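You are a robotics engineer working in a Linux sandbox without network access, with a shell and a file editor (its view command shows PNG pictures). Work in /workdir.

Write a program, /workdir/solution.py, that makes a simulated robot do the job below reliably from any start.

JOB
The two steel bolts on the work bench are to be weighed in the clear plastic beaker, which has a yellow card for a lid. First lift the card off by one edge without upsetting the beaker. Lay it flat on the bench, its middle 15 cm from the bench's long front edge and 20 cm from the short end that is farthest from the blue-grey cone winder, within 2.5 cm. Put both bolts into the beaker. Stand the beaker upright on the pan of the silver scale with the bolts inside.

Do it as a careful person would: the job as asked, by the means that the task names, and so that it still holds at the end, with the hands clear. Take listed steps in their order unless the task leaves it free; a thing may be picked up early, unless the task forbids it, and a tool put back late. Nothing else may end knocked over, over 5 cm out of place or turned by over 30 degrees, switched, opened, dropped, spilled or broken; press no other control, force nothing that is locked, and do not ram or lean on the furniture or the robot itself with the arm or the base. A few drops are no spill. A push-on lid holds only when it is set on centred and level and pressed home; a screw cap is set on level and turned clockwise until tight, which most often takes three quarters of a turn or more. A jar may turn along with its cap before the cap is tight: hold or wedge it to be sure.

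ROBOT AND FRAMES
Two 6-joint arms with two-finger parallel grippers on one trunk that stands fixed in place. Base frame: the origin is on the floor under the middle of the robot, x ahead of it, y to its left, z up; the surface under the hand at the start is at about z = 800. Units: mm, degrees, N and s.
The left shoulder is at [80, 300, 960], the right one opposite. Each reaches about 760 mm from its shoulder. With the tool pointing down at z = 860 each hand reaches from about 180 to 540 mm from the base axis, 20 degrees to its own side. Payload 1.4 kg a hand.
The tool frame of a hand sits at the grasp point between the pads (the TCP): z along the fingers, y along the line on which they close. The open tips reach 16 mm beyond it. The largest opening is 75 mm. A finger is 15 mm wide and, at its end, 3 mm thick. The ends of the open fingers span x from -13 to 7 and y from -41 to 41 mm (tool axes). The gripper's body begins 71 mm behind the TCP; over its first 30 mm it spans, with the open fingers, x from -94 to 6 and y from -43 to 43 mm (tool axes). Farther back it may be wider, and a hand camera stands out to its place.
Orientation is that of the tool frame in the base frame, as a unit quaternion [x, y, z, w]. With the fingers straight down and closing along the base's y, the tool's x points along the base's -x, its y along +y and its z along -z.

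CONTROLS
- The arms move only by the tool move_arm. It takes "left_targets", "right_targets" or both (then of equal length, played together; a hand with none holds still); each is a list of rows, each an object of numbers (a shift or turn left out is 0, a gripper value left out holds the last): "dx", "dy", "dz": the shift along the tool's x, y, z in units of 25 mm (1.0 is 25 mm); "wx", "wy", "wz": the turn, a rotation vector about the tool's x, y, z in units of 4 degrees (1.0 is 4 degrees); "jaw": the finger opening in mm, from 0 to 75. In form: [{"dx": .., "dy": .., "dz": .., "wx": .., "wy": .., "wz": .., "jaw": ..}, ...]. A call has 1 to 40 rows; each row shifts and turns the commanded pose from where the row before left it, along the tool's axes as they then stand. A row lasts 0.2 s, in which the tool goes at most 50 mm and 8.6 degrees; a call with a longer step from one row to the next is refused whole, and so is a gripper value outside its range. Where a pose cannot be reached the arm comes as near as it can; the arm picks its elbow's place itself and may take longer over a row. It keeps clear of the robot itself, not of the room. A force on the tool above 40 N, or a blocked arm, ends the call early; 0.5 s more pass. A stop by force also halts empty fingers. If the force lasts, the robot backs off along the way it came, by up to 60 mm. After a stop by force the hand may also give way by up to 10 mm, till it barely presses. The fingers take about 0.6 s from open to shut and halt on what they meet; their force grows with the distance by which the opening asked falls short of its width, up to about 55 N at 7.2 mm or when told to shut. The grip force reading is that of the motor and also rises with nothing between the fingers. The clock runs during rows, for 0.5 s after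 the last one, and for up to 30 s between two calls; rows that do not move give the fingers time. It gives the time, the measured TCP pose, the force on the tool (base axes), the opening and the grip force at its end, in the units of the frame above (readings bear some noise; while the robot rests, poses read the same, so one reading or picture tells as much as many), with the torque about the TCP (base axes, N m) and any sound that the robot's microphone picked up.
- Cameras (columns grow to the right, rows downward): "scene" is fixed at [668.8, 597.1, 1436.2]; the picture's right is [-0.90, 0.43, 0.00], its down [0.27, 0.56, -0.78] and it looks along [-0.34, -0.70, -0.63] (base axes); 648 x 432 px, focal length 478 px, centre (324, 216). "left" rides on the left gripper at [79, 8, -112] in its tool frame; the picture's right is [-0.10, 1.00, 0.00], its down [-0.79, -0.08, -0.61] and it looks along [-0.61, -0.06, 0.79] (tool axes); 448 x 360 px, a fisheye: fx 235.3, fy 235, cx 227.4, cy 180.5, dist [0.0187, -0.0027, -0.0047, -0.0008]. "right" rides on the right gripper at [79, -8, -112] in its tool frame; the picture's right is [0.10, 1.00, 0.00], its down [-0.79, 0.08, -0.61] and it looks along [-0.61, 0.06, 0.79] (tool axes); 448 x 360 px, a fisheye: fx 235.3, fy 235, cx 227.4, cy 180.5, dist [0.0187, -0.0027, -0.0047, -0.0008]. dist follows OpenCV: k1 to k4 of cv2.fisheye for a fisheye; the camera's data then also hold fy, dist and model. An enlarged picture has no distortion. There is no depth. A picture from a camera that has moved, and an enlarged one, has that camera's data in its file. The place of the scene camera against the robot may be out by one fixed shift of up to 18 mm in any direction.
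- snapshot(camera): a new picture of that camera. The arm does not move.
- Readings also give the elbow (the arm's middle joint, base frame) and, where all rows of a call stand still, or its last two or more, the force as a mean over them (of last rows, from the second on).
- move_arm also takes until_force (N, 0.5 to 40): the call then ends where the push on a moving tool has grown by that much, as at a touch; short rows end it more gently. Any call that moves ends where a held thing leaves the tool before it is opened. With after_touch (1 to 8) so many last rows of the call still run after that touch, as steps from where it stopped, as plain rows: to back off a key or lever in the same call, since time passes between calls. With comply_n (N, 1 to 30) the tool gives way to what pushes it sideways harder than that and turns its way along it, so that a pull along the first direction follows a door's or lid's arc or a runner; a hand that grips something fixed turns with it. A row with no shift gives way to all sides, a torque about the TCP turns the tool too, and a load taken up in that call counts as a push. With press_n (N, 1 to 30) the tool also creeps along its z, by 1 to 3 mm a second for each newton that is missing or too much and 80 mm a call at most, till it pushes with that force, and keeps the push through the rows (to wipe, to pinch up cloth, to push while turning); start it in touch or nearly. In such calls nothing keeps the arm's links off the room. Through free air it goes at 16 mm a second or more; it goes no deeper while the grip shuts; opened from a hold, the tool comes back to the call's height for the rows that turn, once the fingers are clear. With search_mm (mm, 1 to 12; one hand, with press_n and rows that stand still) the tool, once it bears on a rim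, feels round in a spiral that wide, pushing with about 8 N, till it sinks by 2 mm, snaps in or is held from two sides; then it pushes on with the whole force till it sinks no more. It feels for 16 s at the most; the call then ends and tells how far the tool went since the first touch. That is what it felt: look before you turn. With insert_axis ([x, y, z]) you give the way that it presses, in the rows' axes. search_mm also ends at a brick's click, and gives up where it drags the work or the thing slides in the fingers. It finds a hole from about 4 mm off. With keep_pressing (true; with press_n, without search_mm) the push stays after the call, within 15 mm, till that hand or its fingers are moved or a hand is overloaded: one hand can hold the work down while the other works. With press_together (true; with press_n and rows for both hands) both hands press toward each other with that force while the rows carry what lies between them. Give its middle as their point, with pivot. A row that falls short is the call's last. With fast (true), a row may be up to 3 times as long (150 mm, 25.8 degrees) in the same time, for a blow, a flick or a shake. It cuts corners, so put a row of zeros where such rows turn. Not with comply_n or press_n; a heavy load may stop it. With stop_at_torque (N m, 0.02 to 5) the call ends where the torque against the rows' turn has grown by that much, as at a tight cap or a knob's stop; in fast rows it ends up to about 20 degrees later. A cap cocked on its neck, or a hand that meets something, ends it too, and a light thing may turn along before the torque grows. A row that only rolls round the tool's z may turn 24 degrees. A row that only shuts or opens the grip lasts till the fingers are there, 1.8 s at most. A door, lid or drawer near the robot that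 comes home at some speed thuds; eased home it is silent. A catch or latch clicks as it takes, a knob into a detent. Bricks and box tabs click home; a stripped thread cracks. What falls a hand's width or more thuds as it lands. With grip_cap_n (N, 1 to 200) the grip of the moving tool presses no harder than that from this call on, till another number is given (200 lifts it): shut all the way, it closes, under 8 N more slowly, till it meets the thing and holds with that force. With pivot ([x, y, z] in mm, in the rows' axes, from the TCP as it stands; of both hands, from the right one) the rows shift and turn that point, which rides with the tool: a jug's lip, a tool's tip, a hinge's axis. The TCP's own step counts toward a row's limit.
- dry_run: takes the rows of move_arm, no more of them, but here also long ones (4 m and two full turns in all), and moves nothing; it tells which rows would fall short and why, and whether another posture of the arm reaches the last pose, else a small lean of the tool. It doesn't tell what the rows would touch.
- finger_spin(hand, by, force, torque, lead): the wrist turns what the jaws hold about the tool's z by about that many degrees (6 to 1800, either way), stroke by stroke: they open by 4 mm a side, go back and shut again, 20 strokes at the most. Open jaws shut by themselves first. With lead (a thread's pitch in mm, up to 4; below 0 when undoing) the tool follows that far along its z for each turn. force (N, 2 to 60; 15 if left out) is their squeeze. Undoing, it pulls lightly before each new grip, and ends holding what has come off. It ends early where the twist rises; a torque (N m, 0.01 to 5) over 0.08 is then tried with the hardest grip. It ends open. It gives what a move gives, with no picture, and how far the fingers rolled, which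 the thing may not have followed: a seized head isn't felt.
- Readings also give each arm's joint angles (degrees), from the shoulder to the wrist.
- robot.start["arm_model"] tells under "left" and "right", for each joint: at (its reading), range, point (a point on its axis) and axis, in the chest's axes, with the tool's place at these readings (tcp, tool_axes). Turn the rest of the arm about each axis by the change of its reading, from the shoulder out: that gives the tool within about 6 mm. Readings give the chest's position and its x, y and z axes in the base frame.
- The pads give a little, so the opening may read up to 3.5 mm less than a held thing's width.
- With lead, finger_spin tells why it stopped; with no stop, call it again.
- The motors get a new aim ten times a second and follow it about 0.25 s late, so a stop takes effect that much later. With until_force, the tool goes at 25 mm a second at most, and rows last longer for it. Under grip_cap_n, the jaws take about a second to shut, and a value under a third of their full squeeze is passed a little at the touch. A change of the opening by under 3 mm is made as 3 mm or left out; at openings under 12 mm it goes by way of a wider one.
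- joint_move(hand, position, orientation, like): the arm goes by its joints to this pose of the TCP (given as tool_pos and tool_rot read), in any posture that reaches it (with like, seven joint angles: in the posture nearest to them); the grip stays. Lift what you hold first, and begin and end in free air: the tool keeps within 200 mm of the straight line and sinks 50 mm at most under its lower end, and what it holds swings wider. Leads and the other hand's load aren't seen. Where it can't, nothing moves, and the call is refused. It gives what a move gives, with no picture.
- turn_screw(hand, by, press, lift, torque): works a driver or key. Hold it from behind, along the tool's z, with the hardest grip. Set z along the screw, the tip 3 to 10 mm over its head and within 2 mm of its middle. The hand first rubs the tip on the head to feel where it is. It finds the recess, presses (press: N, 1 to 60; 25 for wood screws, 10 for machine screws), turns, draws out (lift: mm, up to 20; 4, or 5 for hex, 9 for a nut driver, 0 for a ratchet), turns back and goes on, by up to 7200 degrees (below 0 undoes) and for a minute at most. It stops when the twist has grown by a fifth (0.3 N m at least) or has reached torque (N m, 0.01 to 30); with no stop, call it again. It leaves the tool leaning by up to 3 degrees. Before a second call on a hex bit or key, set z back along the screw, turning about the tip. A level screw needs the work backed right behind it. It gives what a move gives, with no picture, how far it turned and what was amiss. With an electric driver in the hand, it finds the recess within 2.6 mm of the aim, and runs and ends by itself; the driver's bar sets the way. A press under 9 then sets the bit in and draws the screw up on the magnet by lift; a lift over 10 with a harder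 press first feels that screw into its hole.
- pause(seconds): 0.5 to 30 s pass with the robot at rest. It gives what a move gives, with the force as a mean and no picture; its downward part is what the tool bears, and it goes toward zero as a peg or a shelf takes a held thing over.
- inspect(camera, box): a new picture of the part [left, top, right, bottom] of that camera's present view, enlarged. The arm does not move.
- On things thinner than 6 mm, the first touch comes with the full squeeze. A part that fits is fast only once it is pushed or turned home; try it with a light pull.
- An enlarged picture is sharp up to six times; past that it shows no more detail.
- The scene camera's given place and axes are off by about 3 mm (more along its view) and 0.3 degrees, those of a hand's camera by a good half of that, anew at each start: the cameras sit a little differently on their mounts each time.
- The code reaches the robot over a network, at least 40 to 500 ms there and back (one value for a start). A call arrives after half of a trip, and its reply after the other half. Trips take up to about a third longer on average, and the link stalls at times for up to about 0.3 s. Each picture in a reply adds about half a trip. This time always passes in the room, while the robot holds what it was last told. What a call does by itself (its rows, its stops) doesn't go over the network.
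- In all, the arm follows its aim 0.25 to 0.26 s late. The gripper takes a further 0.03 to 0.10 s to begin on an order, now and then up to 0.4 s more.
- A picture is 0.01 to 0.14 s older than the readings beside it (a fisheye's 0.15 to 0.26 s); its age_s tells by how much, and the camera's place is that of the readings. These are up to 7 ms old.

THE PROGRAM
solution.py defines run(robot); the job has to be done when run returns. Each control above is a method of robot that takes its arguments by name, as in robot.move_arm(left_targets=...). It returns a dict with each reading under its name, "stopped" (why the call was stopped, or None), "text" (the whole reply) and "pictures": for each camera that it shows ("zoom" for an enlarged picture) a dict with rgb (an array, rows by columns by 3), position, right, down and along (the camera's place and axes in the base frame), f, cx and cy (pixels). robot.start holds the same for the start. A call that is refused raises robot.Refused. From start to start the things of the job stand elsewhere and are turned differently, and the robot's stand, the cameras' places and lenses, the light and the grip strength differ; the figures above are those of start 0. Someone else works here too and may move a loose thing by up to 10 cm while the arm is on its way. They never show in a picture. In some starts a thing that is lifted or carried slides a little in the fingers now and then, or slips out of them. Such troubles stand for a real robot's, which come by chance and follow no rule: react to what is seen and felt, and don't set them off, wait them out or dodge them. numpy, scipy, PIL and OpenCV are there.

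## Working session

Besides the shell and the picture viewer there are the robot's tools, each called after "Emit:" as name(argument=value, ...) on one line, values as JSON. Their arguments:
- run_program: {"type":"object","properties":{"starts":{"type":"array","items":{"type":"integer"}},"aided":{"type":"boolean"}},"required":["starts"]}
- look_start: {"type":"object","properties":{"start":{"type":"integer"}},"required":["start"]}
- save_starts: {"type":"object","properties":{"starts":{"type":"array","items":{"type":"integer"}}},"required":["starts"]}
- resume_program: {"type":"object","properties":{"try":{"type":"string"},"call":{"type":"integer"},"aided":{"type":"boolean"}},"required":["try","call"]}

Start 0 reads:
time: 0.0
left_tool_pos: [397.7, 299.3, 884.8]
left_tool_rot: [0.004, 1.0, 0.003, 0.001]
left_ft_force: [-0.1, 0.8, 0.0]
left_torque: [0.01, 0.0, 0.03]
left_width: 75.1
left_grip_force: 0.1
left_joint angles: [0.3, 26.8, 0.0, 93.2, 60.0, 90.4, -0.2]
left_elbow: [199.0, 299.0, 1196.0]
right_tool_pos: [397.7, -303.2, 884.4]
right_tool_rot: [0.001, 1.0, -0.003, 0.002]
right_ft_force: [0.3, -1.0, -0.1]
right_torque: [0.01, 0.01, 0.01]
right_width: 75.1
right_grip_force: 0.1
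right_joint angles: [-0.3, 26.8, 0.0, 93.3, 59.8, 90.4, -0.2]
right_elbow: [199.1, -301.1, 1196.1]
chest position: [0.1, 0.1, 960.0]
chest axes: [[1.0, 0.0, 0.0], [0.0, 1.0, 0.0], [0.0, 0.0, 1.0]]
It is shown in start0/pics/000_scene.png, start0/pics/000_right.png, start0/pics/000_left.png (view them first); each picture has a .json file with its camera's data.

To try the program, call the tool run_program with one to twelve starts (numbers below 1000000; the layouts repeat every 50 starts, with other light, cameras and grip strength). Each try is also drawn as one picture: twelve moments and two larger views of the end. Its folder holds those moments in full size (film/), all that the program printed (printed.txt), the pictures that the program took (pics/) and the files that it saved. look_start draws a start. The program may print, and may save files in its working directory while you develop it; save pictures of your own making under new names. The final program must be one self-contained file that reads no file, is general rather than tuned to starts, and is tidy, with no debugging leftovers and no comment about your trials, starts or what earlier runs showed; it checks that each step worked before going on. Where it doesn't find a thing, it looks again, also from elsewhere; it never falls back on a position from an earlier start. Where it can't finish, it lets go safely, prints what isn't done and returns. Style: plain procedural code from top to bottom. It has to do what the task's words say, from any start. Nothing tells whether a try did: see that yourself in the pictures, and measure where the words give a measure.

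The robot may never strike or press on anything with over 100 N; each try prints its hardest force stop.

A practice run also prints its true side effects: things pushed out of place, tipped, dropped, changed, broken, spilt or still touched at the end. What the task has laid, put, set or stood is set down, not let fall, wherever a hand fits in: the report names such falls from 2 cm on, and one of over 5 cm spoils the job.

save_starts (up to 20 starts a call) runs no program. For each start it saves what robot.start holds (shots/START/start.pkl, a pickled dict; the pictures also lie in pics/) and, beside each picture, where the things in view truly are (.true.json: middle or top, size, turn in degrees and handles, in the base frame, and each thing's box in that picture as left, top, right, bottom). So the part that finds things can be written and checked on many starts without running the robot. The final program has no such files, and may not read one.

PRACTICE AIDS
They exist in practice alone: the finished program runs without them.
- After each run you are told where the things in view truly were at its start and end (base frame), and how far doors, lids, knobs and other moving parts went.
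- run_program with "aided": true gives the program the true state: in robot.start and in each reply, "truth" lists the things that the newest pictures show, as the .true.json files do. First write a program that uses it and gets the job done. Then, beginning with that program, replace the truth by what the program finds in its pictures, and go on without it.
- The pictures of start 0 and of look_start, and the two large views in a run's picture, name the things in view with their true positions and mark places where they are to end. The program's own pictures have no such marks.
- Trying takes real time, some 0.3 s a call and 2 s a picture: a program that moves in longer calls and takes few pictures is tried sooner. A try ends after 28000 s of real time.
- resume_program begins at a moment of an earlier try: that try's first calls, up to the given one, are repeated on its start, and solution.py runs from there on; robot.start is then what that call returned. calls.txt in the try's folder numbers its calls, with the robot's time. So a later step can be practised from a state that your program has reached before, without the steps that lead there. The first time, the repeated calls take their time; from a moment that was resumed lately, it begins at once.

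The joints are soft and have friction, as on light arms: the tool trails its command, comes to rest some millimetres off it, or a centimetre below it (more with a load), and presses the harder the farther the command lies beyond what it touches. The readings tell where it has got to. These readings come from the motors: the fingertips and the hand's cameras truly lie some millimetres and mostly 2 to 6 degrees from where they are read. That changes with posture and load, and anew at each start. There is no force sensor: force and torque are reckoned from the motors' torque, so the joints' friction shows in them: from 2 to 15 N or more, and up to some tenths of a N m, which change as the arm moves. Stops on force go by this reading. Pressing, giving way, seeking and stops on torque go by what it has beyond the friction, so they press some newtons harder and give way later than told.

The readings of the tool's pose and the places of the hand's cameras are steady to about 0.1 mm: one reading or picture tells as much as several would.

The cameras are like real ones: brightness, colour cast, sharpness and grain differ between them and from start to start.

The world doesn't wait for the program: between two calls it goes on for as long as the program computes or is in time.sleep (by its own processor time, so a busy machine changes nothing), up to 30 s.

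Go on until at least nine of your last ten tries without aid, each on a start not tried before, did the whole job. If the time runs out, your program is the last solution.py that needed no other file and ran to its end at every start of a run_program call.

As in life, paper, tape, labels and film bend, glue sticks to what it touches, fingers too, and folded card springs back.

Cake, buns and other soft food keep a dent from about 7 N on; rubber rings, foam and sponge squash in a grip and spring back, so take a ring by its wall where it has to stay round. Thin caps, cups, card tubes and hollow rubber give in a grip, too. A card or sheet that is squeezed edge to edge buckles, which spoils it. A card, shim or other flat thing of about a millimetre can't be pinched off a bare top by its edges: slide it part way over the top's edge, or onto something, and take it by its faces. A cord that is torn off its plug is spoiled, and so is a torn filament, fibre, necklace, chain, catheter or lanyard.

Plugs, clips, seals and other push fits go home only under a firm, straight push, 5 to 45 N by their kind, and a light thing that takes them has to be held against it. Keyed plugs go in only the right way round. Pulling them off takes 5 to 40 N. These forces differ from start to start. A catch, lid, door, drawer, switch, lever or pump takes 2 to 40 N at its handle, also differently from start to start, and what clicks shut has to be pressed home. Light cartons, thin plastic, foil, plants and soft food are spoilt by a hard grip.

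```bash
cd /workdir; ls -laR . | head -50; cat start0/pics/*.json; nproc; free -g; python3 -c "import cv2, scipy, numpy; print(cv2.__version__, scipy.__version__, numpy.__version__)"
```

```text
.:
total 16
drwxr-xr-x  4 agent agent 4096 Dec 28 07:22 .
drwxr-xr-x 22 root  root  4096 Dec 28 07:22 ..
drwxr-xr-x  2 agent agent 4096 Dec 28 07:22 pics
drwxr-xr-x  3 agent agent 4096 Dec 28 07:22 start0

./pics:
total 8
drwxr-xr-x 2 agent agent 4096 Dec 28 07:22 .
drwxr-xr-x 4 agent agent 4096 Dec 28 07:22 ..

./start0:
total 12
drwxr-xr-x 3 agent agent 4096 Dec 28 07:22 .
drwxr-xr-x 4 agent agent 4096 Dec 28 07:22 ..
drwxr-xr-x 2 agent agent 4096 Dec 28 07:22 pics

./start0/pics:
total 900
drwxr-xr-x 2 agent agent   4096 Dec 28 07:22 .
drwxr-xr-x 3 agent agent   4096 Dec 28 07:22 ..
-rw-r--r-- 1 agent agent    273 Jan  1  1970 000_left.json
-rw-r--r-- 1 agent agent 217950 Jan  1  1970 000_left.png
-rw-r--r-- 1 agent agent    275 Jan  1  1970 000_right.json
-rw-r--r-- 1 agent agent 246354 Jan  1  1970 000_right.png
-rw-r--r-- 1 agent agent    195 Jan  1  1970 000_scene.json
-rw-r--r-- 1 agent agent 428169 Jan  1  1970 000_scene.png
{"position": [318.3, 307.3, 997.7], "right": [0.1063, 0.9943, 0.0064], "down": [0.7855, -0.088, 0.6126], "along": [0.6098, -0.0601, -0.7904], "f": 235.3, "cx": 227.4, "cy": 180.5, "fy": 235.0, "dist": [0.0187, -0.0027, -0.0047, -0.0008], "model": "fisheye", "age_s": 0.201}{"position": [318.8, -309.4, 998.0], "right": [-0.0965, 0.9953, -0.0075], "down": [0.7852, 0.0807, 0.6139], "along": [0.6117, 0.0534, -0.7893], "f": 235.3, "cx": 227.4, "cy": 180.5, "fy": 235.0, "dist": [0.0187, -0.0027, -0.0047, -0.0008], "model": "fisheye", "age_s": 0.204}{"position": [668.8, 597.1, 1436.2], "right": [-0.9018, 0.4321, 0.0], "down": [0.2705, 0.5646, -0.7798], "along":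 [-0.337, -0.7032, -0.6261], "f": 478.5, "cx": 324.0, "cy": 216.0, "age_s": 0.045}2
               total        used        free      shared  buff/cache   available
Mem:               3           0           3           0           0           3
Swap:              0           0           0
4.12.0 1.16.1 2.3.5
```

View /workdir/start0/pics/000_scene.png

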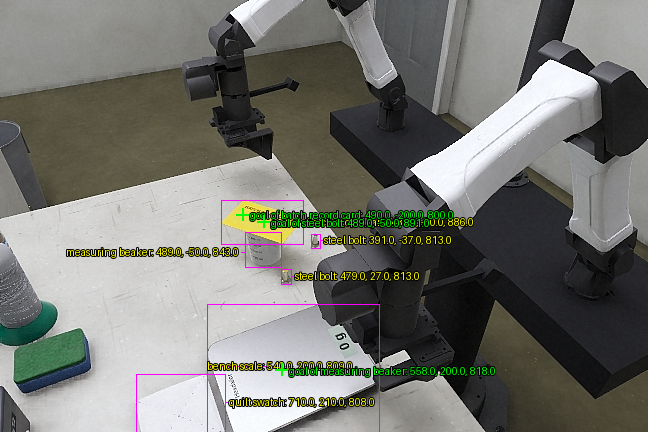

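View /workdir/start0/pics/000_right.png

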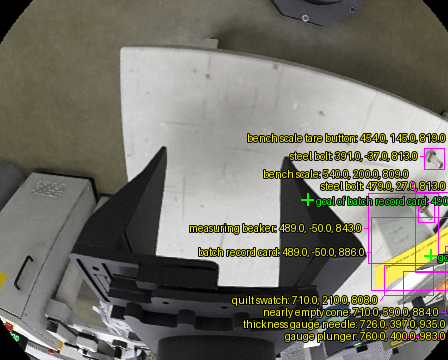

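View /workdir/start0/pics/000_left.png

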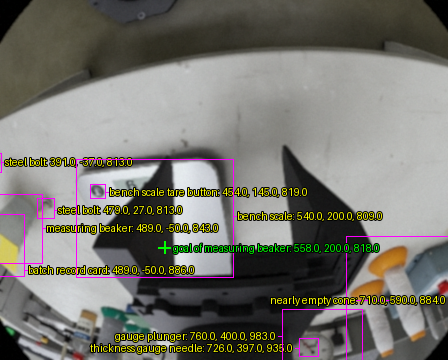

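Emit:
save_starts(starts=[0,1,2,3,4,5,6,7,8,9,10,11,12,13,14,15,16,17,18,19])

```text
shots/0: start.pkl, pics/000_scene.true.json, pics/000_right.true.json, pics/000_left.true.json
shots/1: start.pkl, pics/000_scene.true.json, pics/000_right.true.json, pics/000_left.true.json
shots/2: start.pkl, pics/000_scene.true.json, pics/000_right.true.json, pics/000_left.true.json
shots/3: start.pkl, pics/000_scene.true.json, pics/000_right.true.json, pics/000_left.true.json
shots/4: start.pkl, pics/000_scene.true.json, pics/000_right.true.json, pics/000_left.true.json
shots/5: start.pkl, pics/000_scene.true.json, pics/000_right.true.json, pics/000_left.true.json
shots/6: start.pkl, pics/000_scene.true.json, pics/000_right.true.json, pics/000_left.true.json
shots/7: start.pkl, pics/000_scene.true.json, pics/000_right.true.json, pics/000_left.true.json
shots/8: start.pkl, pics/000_scene.true.json, pics/000_right.true.json, pics/000_left.true.json
shots/9: start.pkl, pics/000_scene.true.json, pics/000_right.true.json, pics/000_left.true.json
shots/10: start.pkl, pics/000_scene.true.json, pics/000_right.true.json, pics/000_left.true.json
shots/11: start.pkl, pics/000_scene.true.json, pics/000_right.true.json, pics/000_left.true.json
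shots/12: start.pkl, pics/000_scene.true.json, pics/000_right.true.json, pics/000_left.true.json
shots/13: start.pkl, pics/000_scene.true.json, pics/000_right.true.json, pics/000_left.true.json
shots/14: start.pkl, pics/000_scene.true.json, pics/000_right.true.json, pics/000_left.true.json
shots/15: start.pkl, pics/000_scene.true.json, pics/000_right.true.json, pics/000_left.true.json
shots/16: start.pkl, pics/000_scene.true.json, pics/000_right.true.json, pics/000_left.true.json
shots/17: start.pkl, pics/000_scene.true.json, pics/000_right.true.json, pics/000_left.true.json
shots/18: start.pkl, pics/000_scene.true.json, pics/000_right.true.json, pics/000_left.true.json
shots/19: start.pkl, pics/000_scene.true.json, pics/000_right.true.json, pics/000_left.true.json
```

Emit:
look_start(start=1)

```text
time: 0.0
left_tool_pos: [397.0, 299.8, 885.6]
left_tool_rot: [0.004, 1.0, 0.003, 0.001]
left_ft_force: [0.3, 0.0, 0.4]
left_torque: [0.02, 0.02, 0.0]
left_width: 75.0
left_grip_force: 0.1
left_joint angles: [0.3, 26.6, 0.0, 93.3, 60.0, 90.4, -0.2]
left_elbow: [197.9, 299.2, 1196.1]
right_tool_pos: [397.7, -300.0, 884.4]
right_tool_rot: [-0.003, 1.0, -0.003, 0.002]
right_ft_force: [0.6, -0.1, -0.6]
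right_torque: [0.0, -0.03, 0.01]
right_width: 75.0
right_grip_force: 0.0
right_joint angles: [0.2, 26.8, 0.0, 93.3, 59.8, 90.4, -0.2]
right_elbow: [199.0, -298.8, 1196.1]
chest position: [-0.2, -0.1, 959.9]
chest axes: [[1.0, 0.0, 0.0], [0.0, 1.0, 0.0], [0.0, 0.0, 1.0]]
pictures: runs/002_start1/pics/000_scene.png, runs/002_start1/pics/000_right.png, runs/002_start1/pics/000_left.png
```

```bash
cd /workdir; cat shots/0/pics/000_scene.true.json; echo; cat shots/0/pics/000_left.true.json; echo;  cat shots/0/pics/000_right.true.json; python3 -c "
import pickle
d=pickle.load(open('shots/0/start.pkl','rb'))
for k,v in d.items():
    if k=='pictures':
        for c,p in v.items(): print(c,{a:(b if a!='rgb' else b.shape) for a,b in p.items()})
    else: print(k,repr(v))
"
```

```text
{"time_s": 0.0, "things": [{"name": "batch record card", "centre": [489.0, -50.0, 886.0], "size": [127.0, 76.0, 2.0], "yaw": 129.0, "tilt": 0, "foot_top_z": [885.0, 888.0], "box": [221, 200, 303, 244]}, {"name": "work bench top", "top": [570.0, 350.0, 800.0], "size": [1440.0, 420.0], "yaw": -90.0}, {"name": "steel bolt", "centre": [479.0, 27.0, 813.0], "size": [17.0, 17.0, 26.0], "yaw": -116.0, "tilt": 0, "foot_top_z": [800.0, 826.0], "box": [281, 269, 291, 284]}, {"name": "measuring beaker", "centre": [489.0, -50.0, 843.0], "size": [70.0, 68.0, 85.0], "yaw": 129.0, "tilt": 0, "foot_top_z": [800.0, 885.0], "box": [245, 232, 281, 267]}, {"name": "steel bolt", "centre": [391.0, -37.0, 813.0], "size": [17.0, 17.0, 26.0], "yaw": 98.0, "tilt": 0, "foot_top_z": [800.0, 826.0], "box": [311, 234, 320, 248]}, {"name": "bench scale pan", "top": [558.0, 200.0, 818.0], "size": [146.0, 140.0], "yaw": -90.0}, {"name": "bench scale tare button", "centre": [454.0, 145.0, 819.0], "handles": [[454.0, 145.0, 821.0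]], "moves": "slides", "axis": [0.0, 0.0, -1.0], "now": -0.0, "shut_open": [0.0, 2.0]}, {"name": "bench scale", "centre": [540.0, 200.0, 809.0], "size": [170.0, 220.0, 18.0], "yaw": -90.0, "tilt": 0, "foot_top_z": [800.0, 818.0], "box": [207, 304, 379, 432]}, {"name": "quilt swatch", "centre": [710.0, 210.0, 808.0], "corners": [[760.0, 160.0, 809.0], [760.0, 260.0, 809.0], [660.0, 260.0, 809.0], [660.0, 160.0, 809.0]], "top_z": 818.0, "box": [136, 374, 225, 432]}, {"name": "thickness gauge needle", "centre": [726.0, 397.0, 935.0], "moves": "turns", "axis": [1.0, 0.0, 0.0], "pivot": [728.0, 400.0, 940.0], "now": 298.8, "shut_open": [-5.0, 305.0]}, {"name": "gauge plunger", "centre": [760.0, 400.0, 983.0], "handles": [[760.0, 400.0, 1056.0]], "moves": "slides", "axis": [0.0, 0.0, 1.0], "now": 49.8, "shut_open": [0.0, 50.0]}, {"name": "nearly empty cone", "centre": [710.0, 590.0, 884.0], "size": [94.0, 94.0, 168.0], "yaw": 50.0, "tilt": 0, "foot_top_z": [800.0, 968.0]}]}
{"time_s": 0.0, "things": [{"name": "batch record card", "centre": [489.0, -50.0, 886.0], "size": [127.0, 76.0, 2.0], "yaw": 129.0, "tilt": 0, "foot_top_z": [885.0, 888.0], "box": [-24, 214, 24, 276]}, {"name": "work bench top", "top": [570.0, 350.0, 800.0], "size": [1440.0, 420.0], "yaw": -90.0}, {"name": "steel bolt", "centre": [479.0, 27.0, 813.0], "size": [17.0, 17.0, 26.0], "yaw": -116.0, "tilt": 0, "foot_top_z": [800.0, 826.0], "box": [37, 198, 54, 218]}, {"name": "measuring beaker", "centre": [489.0, -50.0, 843.0], "size": [70.0, 68.0, 85.0], "yaw": 129.0, "tilt": 0, "foot_top_z": [800.0, 885.0], "box": [-14, 194, 42, 263]}, {"name": "steel bolt", "centre": [391.0, -37.0, 813.0], "size": [17.0, 17.0, 26.0], "yaw": 98.0, "tilt": 0, "foot_top_z": [800.0, 826.0], "box": [-16, 153, 1, 172]}, {"name": "bench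 scale pan", "top": [558.0, 200.0, 818.0], "size": [146.0, 140.0], "yaw": -90.0}, {"name": "bench scale tare button", "centre": [454.0, 145.0, 819.0], "handles": [[454.0, 145.0, 821.0]], "moves": "slides", "axis": [0.0, 0.0, -1.0], "now": -0.0, "shut_open": [0.0, 2.0], "box": [90, 184, 105, 198]}, {"name": "bench scale", "centre": [540.0, 200.0, 809.0], "size": [170.0, 220.0, 18.0], "yaw": -90.0, "tilt": 0, "foot_top_z": [800.0, 818.0], "box": [76, 159, 233, 277]}, {"name": "quilt swatch", "centre": [710.0, 210.0, 808.0], "corners": [[760.0, 160.0, 809.0], [760.0, 260.0, 809.0], [660.0, 260.0, 809.0], [660.0, 160.0, 809.0]], "top_z": 818.0}, {"name": "thickness gauge needle", "centre": [726.0, 397.0, 935.0], "moves": "turns", "axis": [1.0, 0.0, 0.0], "pivot": [728.0, 400.0, 940.0], "now": 298.8, "shut_open": [-5.0, 305.0], "box": [299, 338, 318, 356]}, {"name": "gauge plunger", "centre": [760.0, 400.0, 983.0], "handles": [[760.0, 400.0, 1056.0]], "moves": "slides", "axis": [0.0, 0.0, 1.0], "now": 49.8, "shut_open": [0.0, 50.0], "box": [282, 309, 362, 428]}, {"name": "nearly empty cone", "centre": [710.0, 590.0, 884.0], "size": [94.0, 94.0, 168.0], "yaw": 50.0, "tilt": 0, "foot_top_z": [800.0, 968.0], "box": [346, 236, 449, 363]}]}
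{"time_s": 0.0, "things": [{"name": "batch record card", "centre": [489.0, -50.0, 886.0], "size": [127.0, 76.0, 2.0], "yaw": 129.0, "tilt": 0, "foot_top_z": [885.0, 888.0], "box": [371, 217, 461, 290]}, {"name": "work bench top", "top": [570.0, 350.0, 800.0], "size": [1440.0, 420.0], "yaw": -90.0}, {"name": "steel bolt", "centre": [479.0, 27.0, 813.0], "size": [17.0, 17.0, 26.0], "yaw": -116.0, "tilt": 0, "foot_top_z": [800.0, 826.0], "box": [418, 202, 434, 222]}, {"name": "measuring beaker", "centre": [489.0, -50.0, 843.0], "size": [70.0, 68.0, 85.0], "yaw": 129.0, "tilt": 0, "foot_top_z": [800.0, 885.0], "box": [368, 193, 438, 263]}, {"name": "steel bolt", "centre": [391.0, -37.0, 813.0], "size": [17.0, 17.0, 26.0], "yaw": 98.0, "tilt": 0, "foot_top_z": [800.0, 826.0], "box": [424, 148, 444, 169]}, {"name": "bench scale pan", "top": [558.0, 200.0, 818.0], "size": [146.0, 140.0], "yaw": -90.0}, {"name": "bench scale tare button", "centre": [454.0, 145.0, 819.0], "handles": [[454.0, 145.0, 821.0]], "moves": "slides", "axis": [0.0, 0.0, -1.0], "now": -0.0, "shut_open": [0.0, 2.0], "box": [463, 202, 470, 211]}, {"name": "bench scale", "centre": [540.0, 200.0, 809.0], "size": [170.0, 220.0, 18.0], "yaw": -90.0, "tilt": 0, "foot_top_z": [800.0, 818.0], "box": [415, 192, 492, 272]}, {"name": "quilt swatch", "centre": [710.0, 210.0, 808.0], "corners": [[760.0, 160.0, 809.0], [760.0, 260.0, 809.0], [660.0, 260.0, 809.0], [660.0, 160.0, 809.0]], "top_z": 818.0, "box": [384, 265, 433, 295]}, {"name": "thickness gauge needle", "centre": [726.0, 397.0, 935.0], "moves": "turns", "axis": [1.0, 0.0, 0.0], "pivot": [728.0, 400.0, 940.0], "now": 298.8, "shut_open": [-5.0, 305.0], "box": [450, 298, 463, 315]}, {"name": "gauge plunger", "centre": [760.0, 400.0, 983.0], "handles": [[760.0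, 400.0, 1056.0]], "moves": "slides", "axis": [0.0, 0.0, 1.0], "now": 49.8, "shut_open": [0.0, 50.0], "box": [403, 271, 486, 380]}, {"name": "nearly empty cone", "centre": [710.0, 590.0, 884.0], "size": [94.0, 94.0, 168.0], "yaw": 50.0, "tilt": 0, "foot_top_z": [800.0, 968.0], "box": [445, 246, 491, 315]}]}stopped None
text 'time: 0.0\nleft_tool_pos: [397.7, 299.3, 884.8]\nleft_tool_rot: [0.004, 1.0, 0.003, 0.001]\nleft_ft_force: [-0.1, 0.8, 0.0]\nleft_torque: [0.01, 0.0, 0.03]\nleft_width: 75.1\nleft_grip_force: 0.1\nleft_joint angles: [0.3, 26.8, 0.0, 93.2, 60.0, 90.4, -0.2]\nleft_elbow: [199.0, 299.0, 1196.0]\nright_tool_pos: [397.7, -303.2, 884.4]\nright_tool_rot: [0.001, 1.0, -0.003, 0.002]\nright_ft_force: [0.3, -1.0, -0.1]\nright_torque: [0.01, 0.01, 0.01]\nright_width: 75.1\nright_grip_force: 0.1\nright_joint angles: [-0.3, 26.8, 0.0, 93.3, 59.8, 90.4, -0.2]\nright_elbow: [199.1, -301.1, 1196.1]\nchest position: [0.1, 0.1, 960.0]\nchest axes: [[1.0, 0.0, 0.0], [0.0, 1.0, 0.0], [0.0, 0.0, 1.0]]'
time 0.0
left_tool_pos [397.7, 299.3, 884.8]
left_tool_rot [0.004, 1.0, 0.003, 0.001]
left_ft_force [-0.1, 0.8, 0.0]
left_torque [0.01, 0.0, 0.03]
left_width 75.1
left_grip_force 0.1
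left_joint angles [0.3, 26.8, 0.0, 93.2, 60.0, 90.4, -0.2]
left_elbow [199.0, 299.0, 1196.0]
right_tool_pos [397.7, -303.2, 884.4]
right_tool_rot [0.001, 1.0, -0.003, 0.002]
right_ft_force [0.3, -1.0, -0.1]
right_torque [0.01, 0.01, 0.01]
right_width 75.1
right_grip_force 0.1
right_joint angles [-0.3, 26.8, 0.0, 93.3, 59.8, 90.4, -0.2]
right_elbow [199.1, -301.1, 1196.1]
chest position [0.1, 0.1, 960.0]
chest axes [[1.0, 0.0, 0.0], [0.0, 1.0, 0.0], [0.0, 0.0, 1.0]]
scene {'position': array([ 668.8,  597.1, 1436.2]), 'right': array([-0.9018,  0.4321,  0.    ]), 'down': array([ 0.2705,  0.5646, -0.7798]), 'along': array([-0.337 , -0.7032, -0.6261]), 'f': 478.5, 'cx': 324.0, 'cy': 216.0, 'age_s': 0.045, 'rgb': (432, 648, 3)}
right {'position': array([ 318.8, -309.4,  998. ]), 'right': array([-0.0965,  0.9953, -0.0075]), 'down': array([0.7852, 0.0807, 0.6139]), 'along': array([ 0.6117,  0.0534, -0.7893]), 'f': 235.3, 'cx': 227.4, 'cy': 180.5, 'fy': 235.0, 'dist': array([ 0.0187, -0.0027, -0.0047, -0.0008]), 'model': 'fisheye', 'age_s': 0.204, 'rgb': (360, 448, 3)}
left {'position': array([318.3, 307.3, 997.7]), 'right': array([0.1063, 0.9943, 0.0064]), 'down': array([ 0.7855, -0.088 ,  0.6126]), 'along': array([ 0.6098, -0.0601, -0.7904]), 'f': 235.3, 'cx': 227.4, 'cy': 180.5, 'fy': 235.0, 'dist': array([ 0.0187, -0.0027, -0.0047, -0.0008]), 'model': 'fisheye', 'age_s': 0.201, 'rgb': (360, 448, 3)}
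arm_model {'left': {'at': [0.32, 26.76, 0.0, 93.16, 60.0, 90.36, -0.21], 'range': [[-148.0, 173.0], [-88.0, 118.0], [0.0, 0.0], [2.0, 175.0], [-88.0, 88.0], [2.0, 178.0], [-118.0, 118.0]], 'point': [[60.0, 300.0, -40.9], [80.0, 299.9, 0.0], [80.0, 299.9, 0.0], [198.9, 299.2, 235.7], [441.1, 297.8, 165.5], [480.7, 297.6, 91.5], [441.3, 298.1, 56.2]], 'axis': [[0.0, 0.0, -1.0], [0.0056, 1.0, 0.0], [0.0, 0.0, 0.0], [0.0056, 1.0, 0.0], [0.0056, 1.0, 0.0], [1.0, -0.0056, 0.0013], [-0.0013, -0.0062, 1.0]], 'slides': [False, False, False, False, False, False, False], 'tcp': [397.5, 299.3, -74.9], 'tool_axes': [[-1.0, 0.0093, -0.0013], [0.0093, 0.9999, 0.0062], [0.0013, 0.0062, -1.0]]}, 'right': {'at': [-0.28, 26.8, 0.0, 93.27, 59.76, 90.44, -0.21], 'range': [[-148.0, 173.0], [-88.0, 118.0], [0.0, 0.0], [2.0, 175.0], [-88.0, 88.0], [2.0, 178.0], [-118.0, 118.0]], 'point': [[60.0, -300.0, -40.9], [80.0, -300.1, 0.0], [80.0, -300.1, 0.0], [199.0, -300.7, 235.6], [441.1, -301.9, 164.8], [480.8, -302.1, 90.9], [441.4, -302.2, 55.5]], 'axis': [[0.0, 0.0, 1.0], [0.0049, 1.0, 0.0], [0.0, 0.0, 0.0], [0.0049, 1.0, 0.0], [0.0049, 1.0, 0.0], [-1.0, 0.0049, -0.003], [0.003, -0.0076, -1.0]], 'slides': [False, False, False, False, False, False, False], 'tcp': [397.8, -303.1, -75.6], 'tool_axes': [[-1.0, 0.0014, -0.003], [0.0014, 1.0, -0.0076], [0.003, -0.0076, -1.0]]}}
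```

Emit:
save_starts(starts=[20,21,22,23,24,25,26,27,28,29,30,31,32,33,34,35,36,37,38,39])

```text
shots/20: start.pkl, pics/000_scene.true.json, pics/000_right.true.json, pics/000_left.true.json
shots/21: start.pkl, pics/000_scene.true.json, pics/000_right.true.json, pics/000_left.true.json
shots/22: start.pkl, pics/000_scene.true.json, pics/000_right.true.json, pics/000_left.true.json
shots/23: start.pkl, pics/000_scene.true.json, pics/000_right.true.json, pics/000_left.true.json
shots/24: start.pkl, pics/000_scene.true.json, pics/000_right.true.json, pics/000_left.true.json
shots/25: start.pkl, pics/000_scene.true.json, pics/000_right.true.json, pics/000_left.true.json
shots/26: start.pkl, pics/000_scene.true.json, pics/000_right.true.json, pics/000_left.true.json
shots/27: start.pkl, pics/000_scene.true.json, pics/000_right.true.json, pics/000_left.true.json
shots/28: start.pkl, pics/000_scene.true.json, pics/000_right.true.json, pics/000_left.true.json
shots/29: start.pkl, pics/000_scene.true.json, pics/000_right.true.json, pics/000_left.true.json
shots/30: start.pkl, pics/000_scene.true.json, pics/000_right.true.json, pics/000_left.true.json
shots/31: start.pkl, pics/000_scene.true.json, pics/000_right.true.json, pics/000_left.true.json
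shots/32: start.pkl, pics/000_scene.true.json, pics/000_right.true.json, pics/000_left.true.json
shots/33: start.pkl, pics/000_scene.true.json, pics/000_right.true.json, pics/000_left.true.json
shots/34: start.pkl, pics/000_scene.true.json, pics/000_right.true.json, pics/000_left.true.json
shots/35: start.pkl, pics/000_scene.true.json, pics/000_right.true.json, pics/000_left.true.json
shots/36: start.pkl, pics/000_scene.true.json, pics/000_right.true.json, pics/000_left.true.json
shots/37: start.pkl, pics/000_scene.true.json, pics/000_right.true.json, pics/000_left.true.json
shots/38: start.pkl, pics/000_scene.true.json, pics/000_right.true.json, pics/000_left.true.json
shots/39: start.pkl, pics/000_scene.true.json, pics/000_right.true.json, pics/000_left.true.json
```

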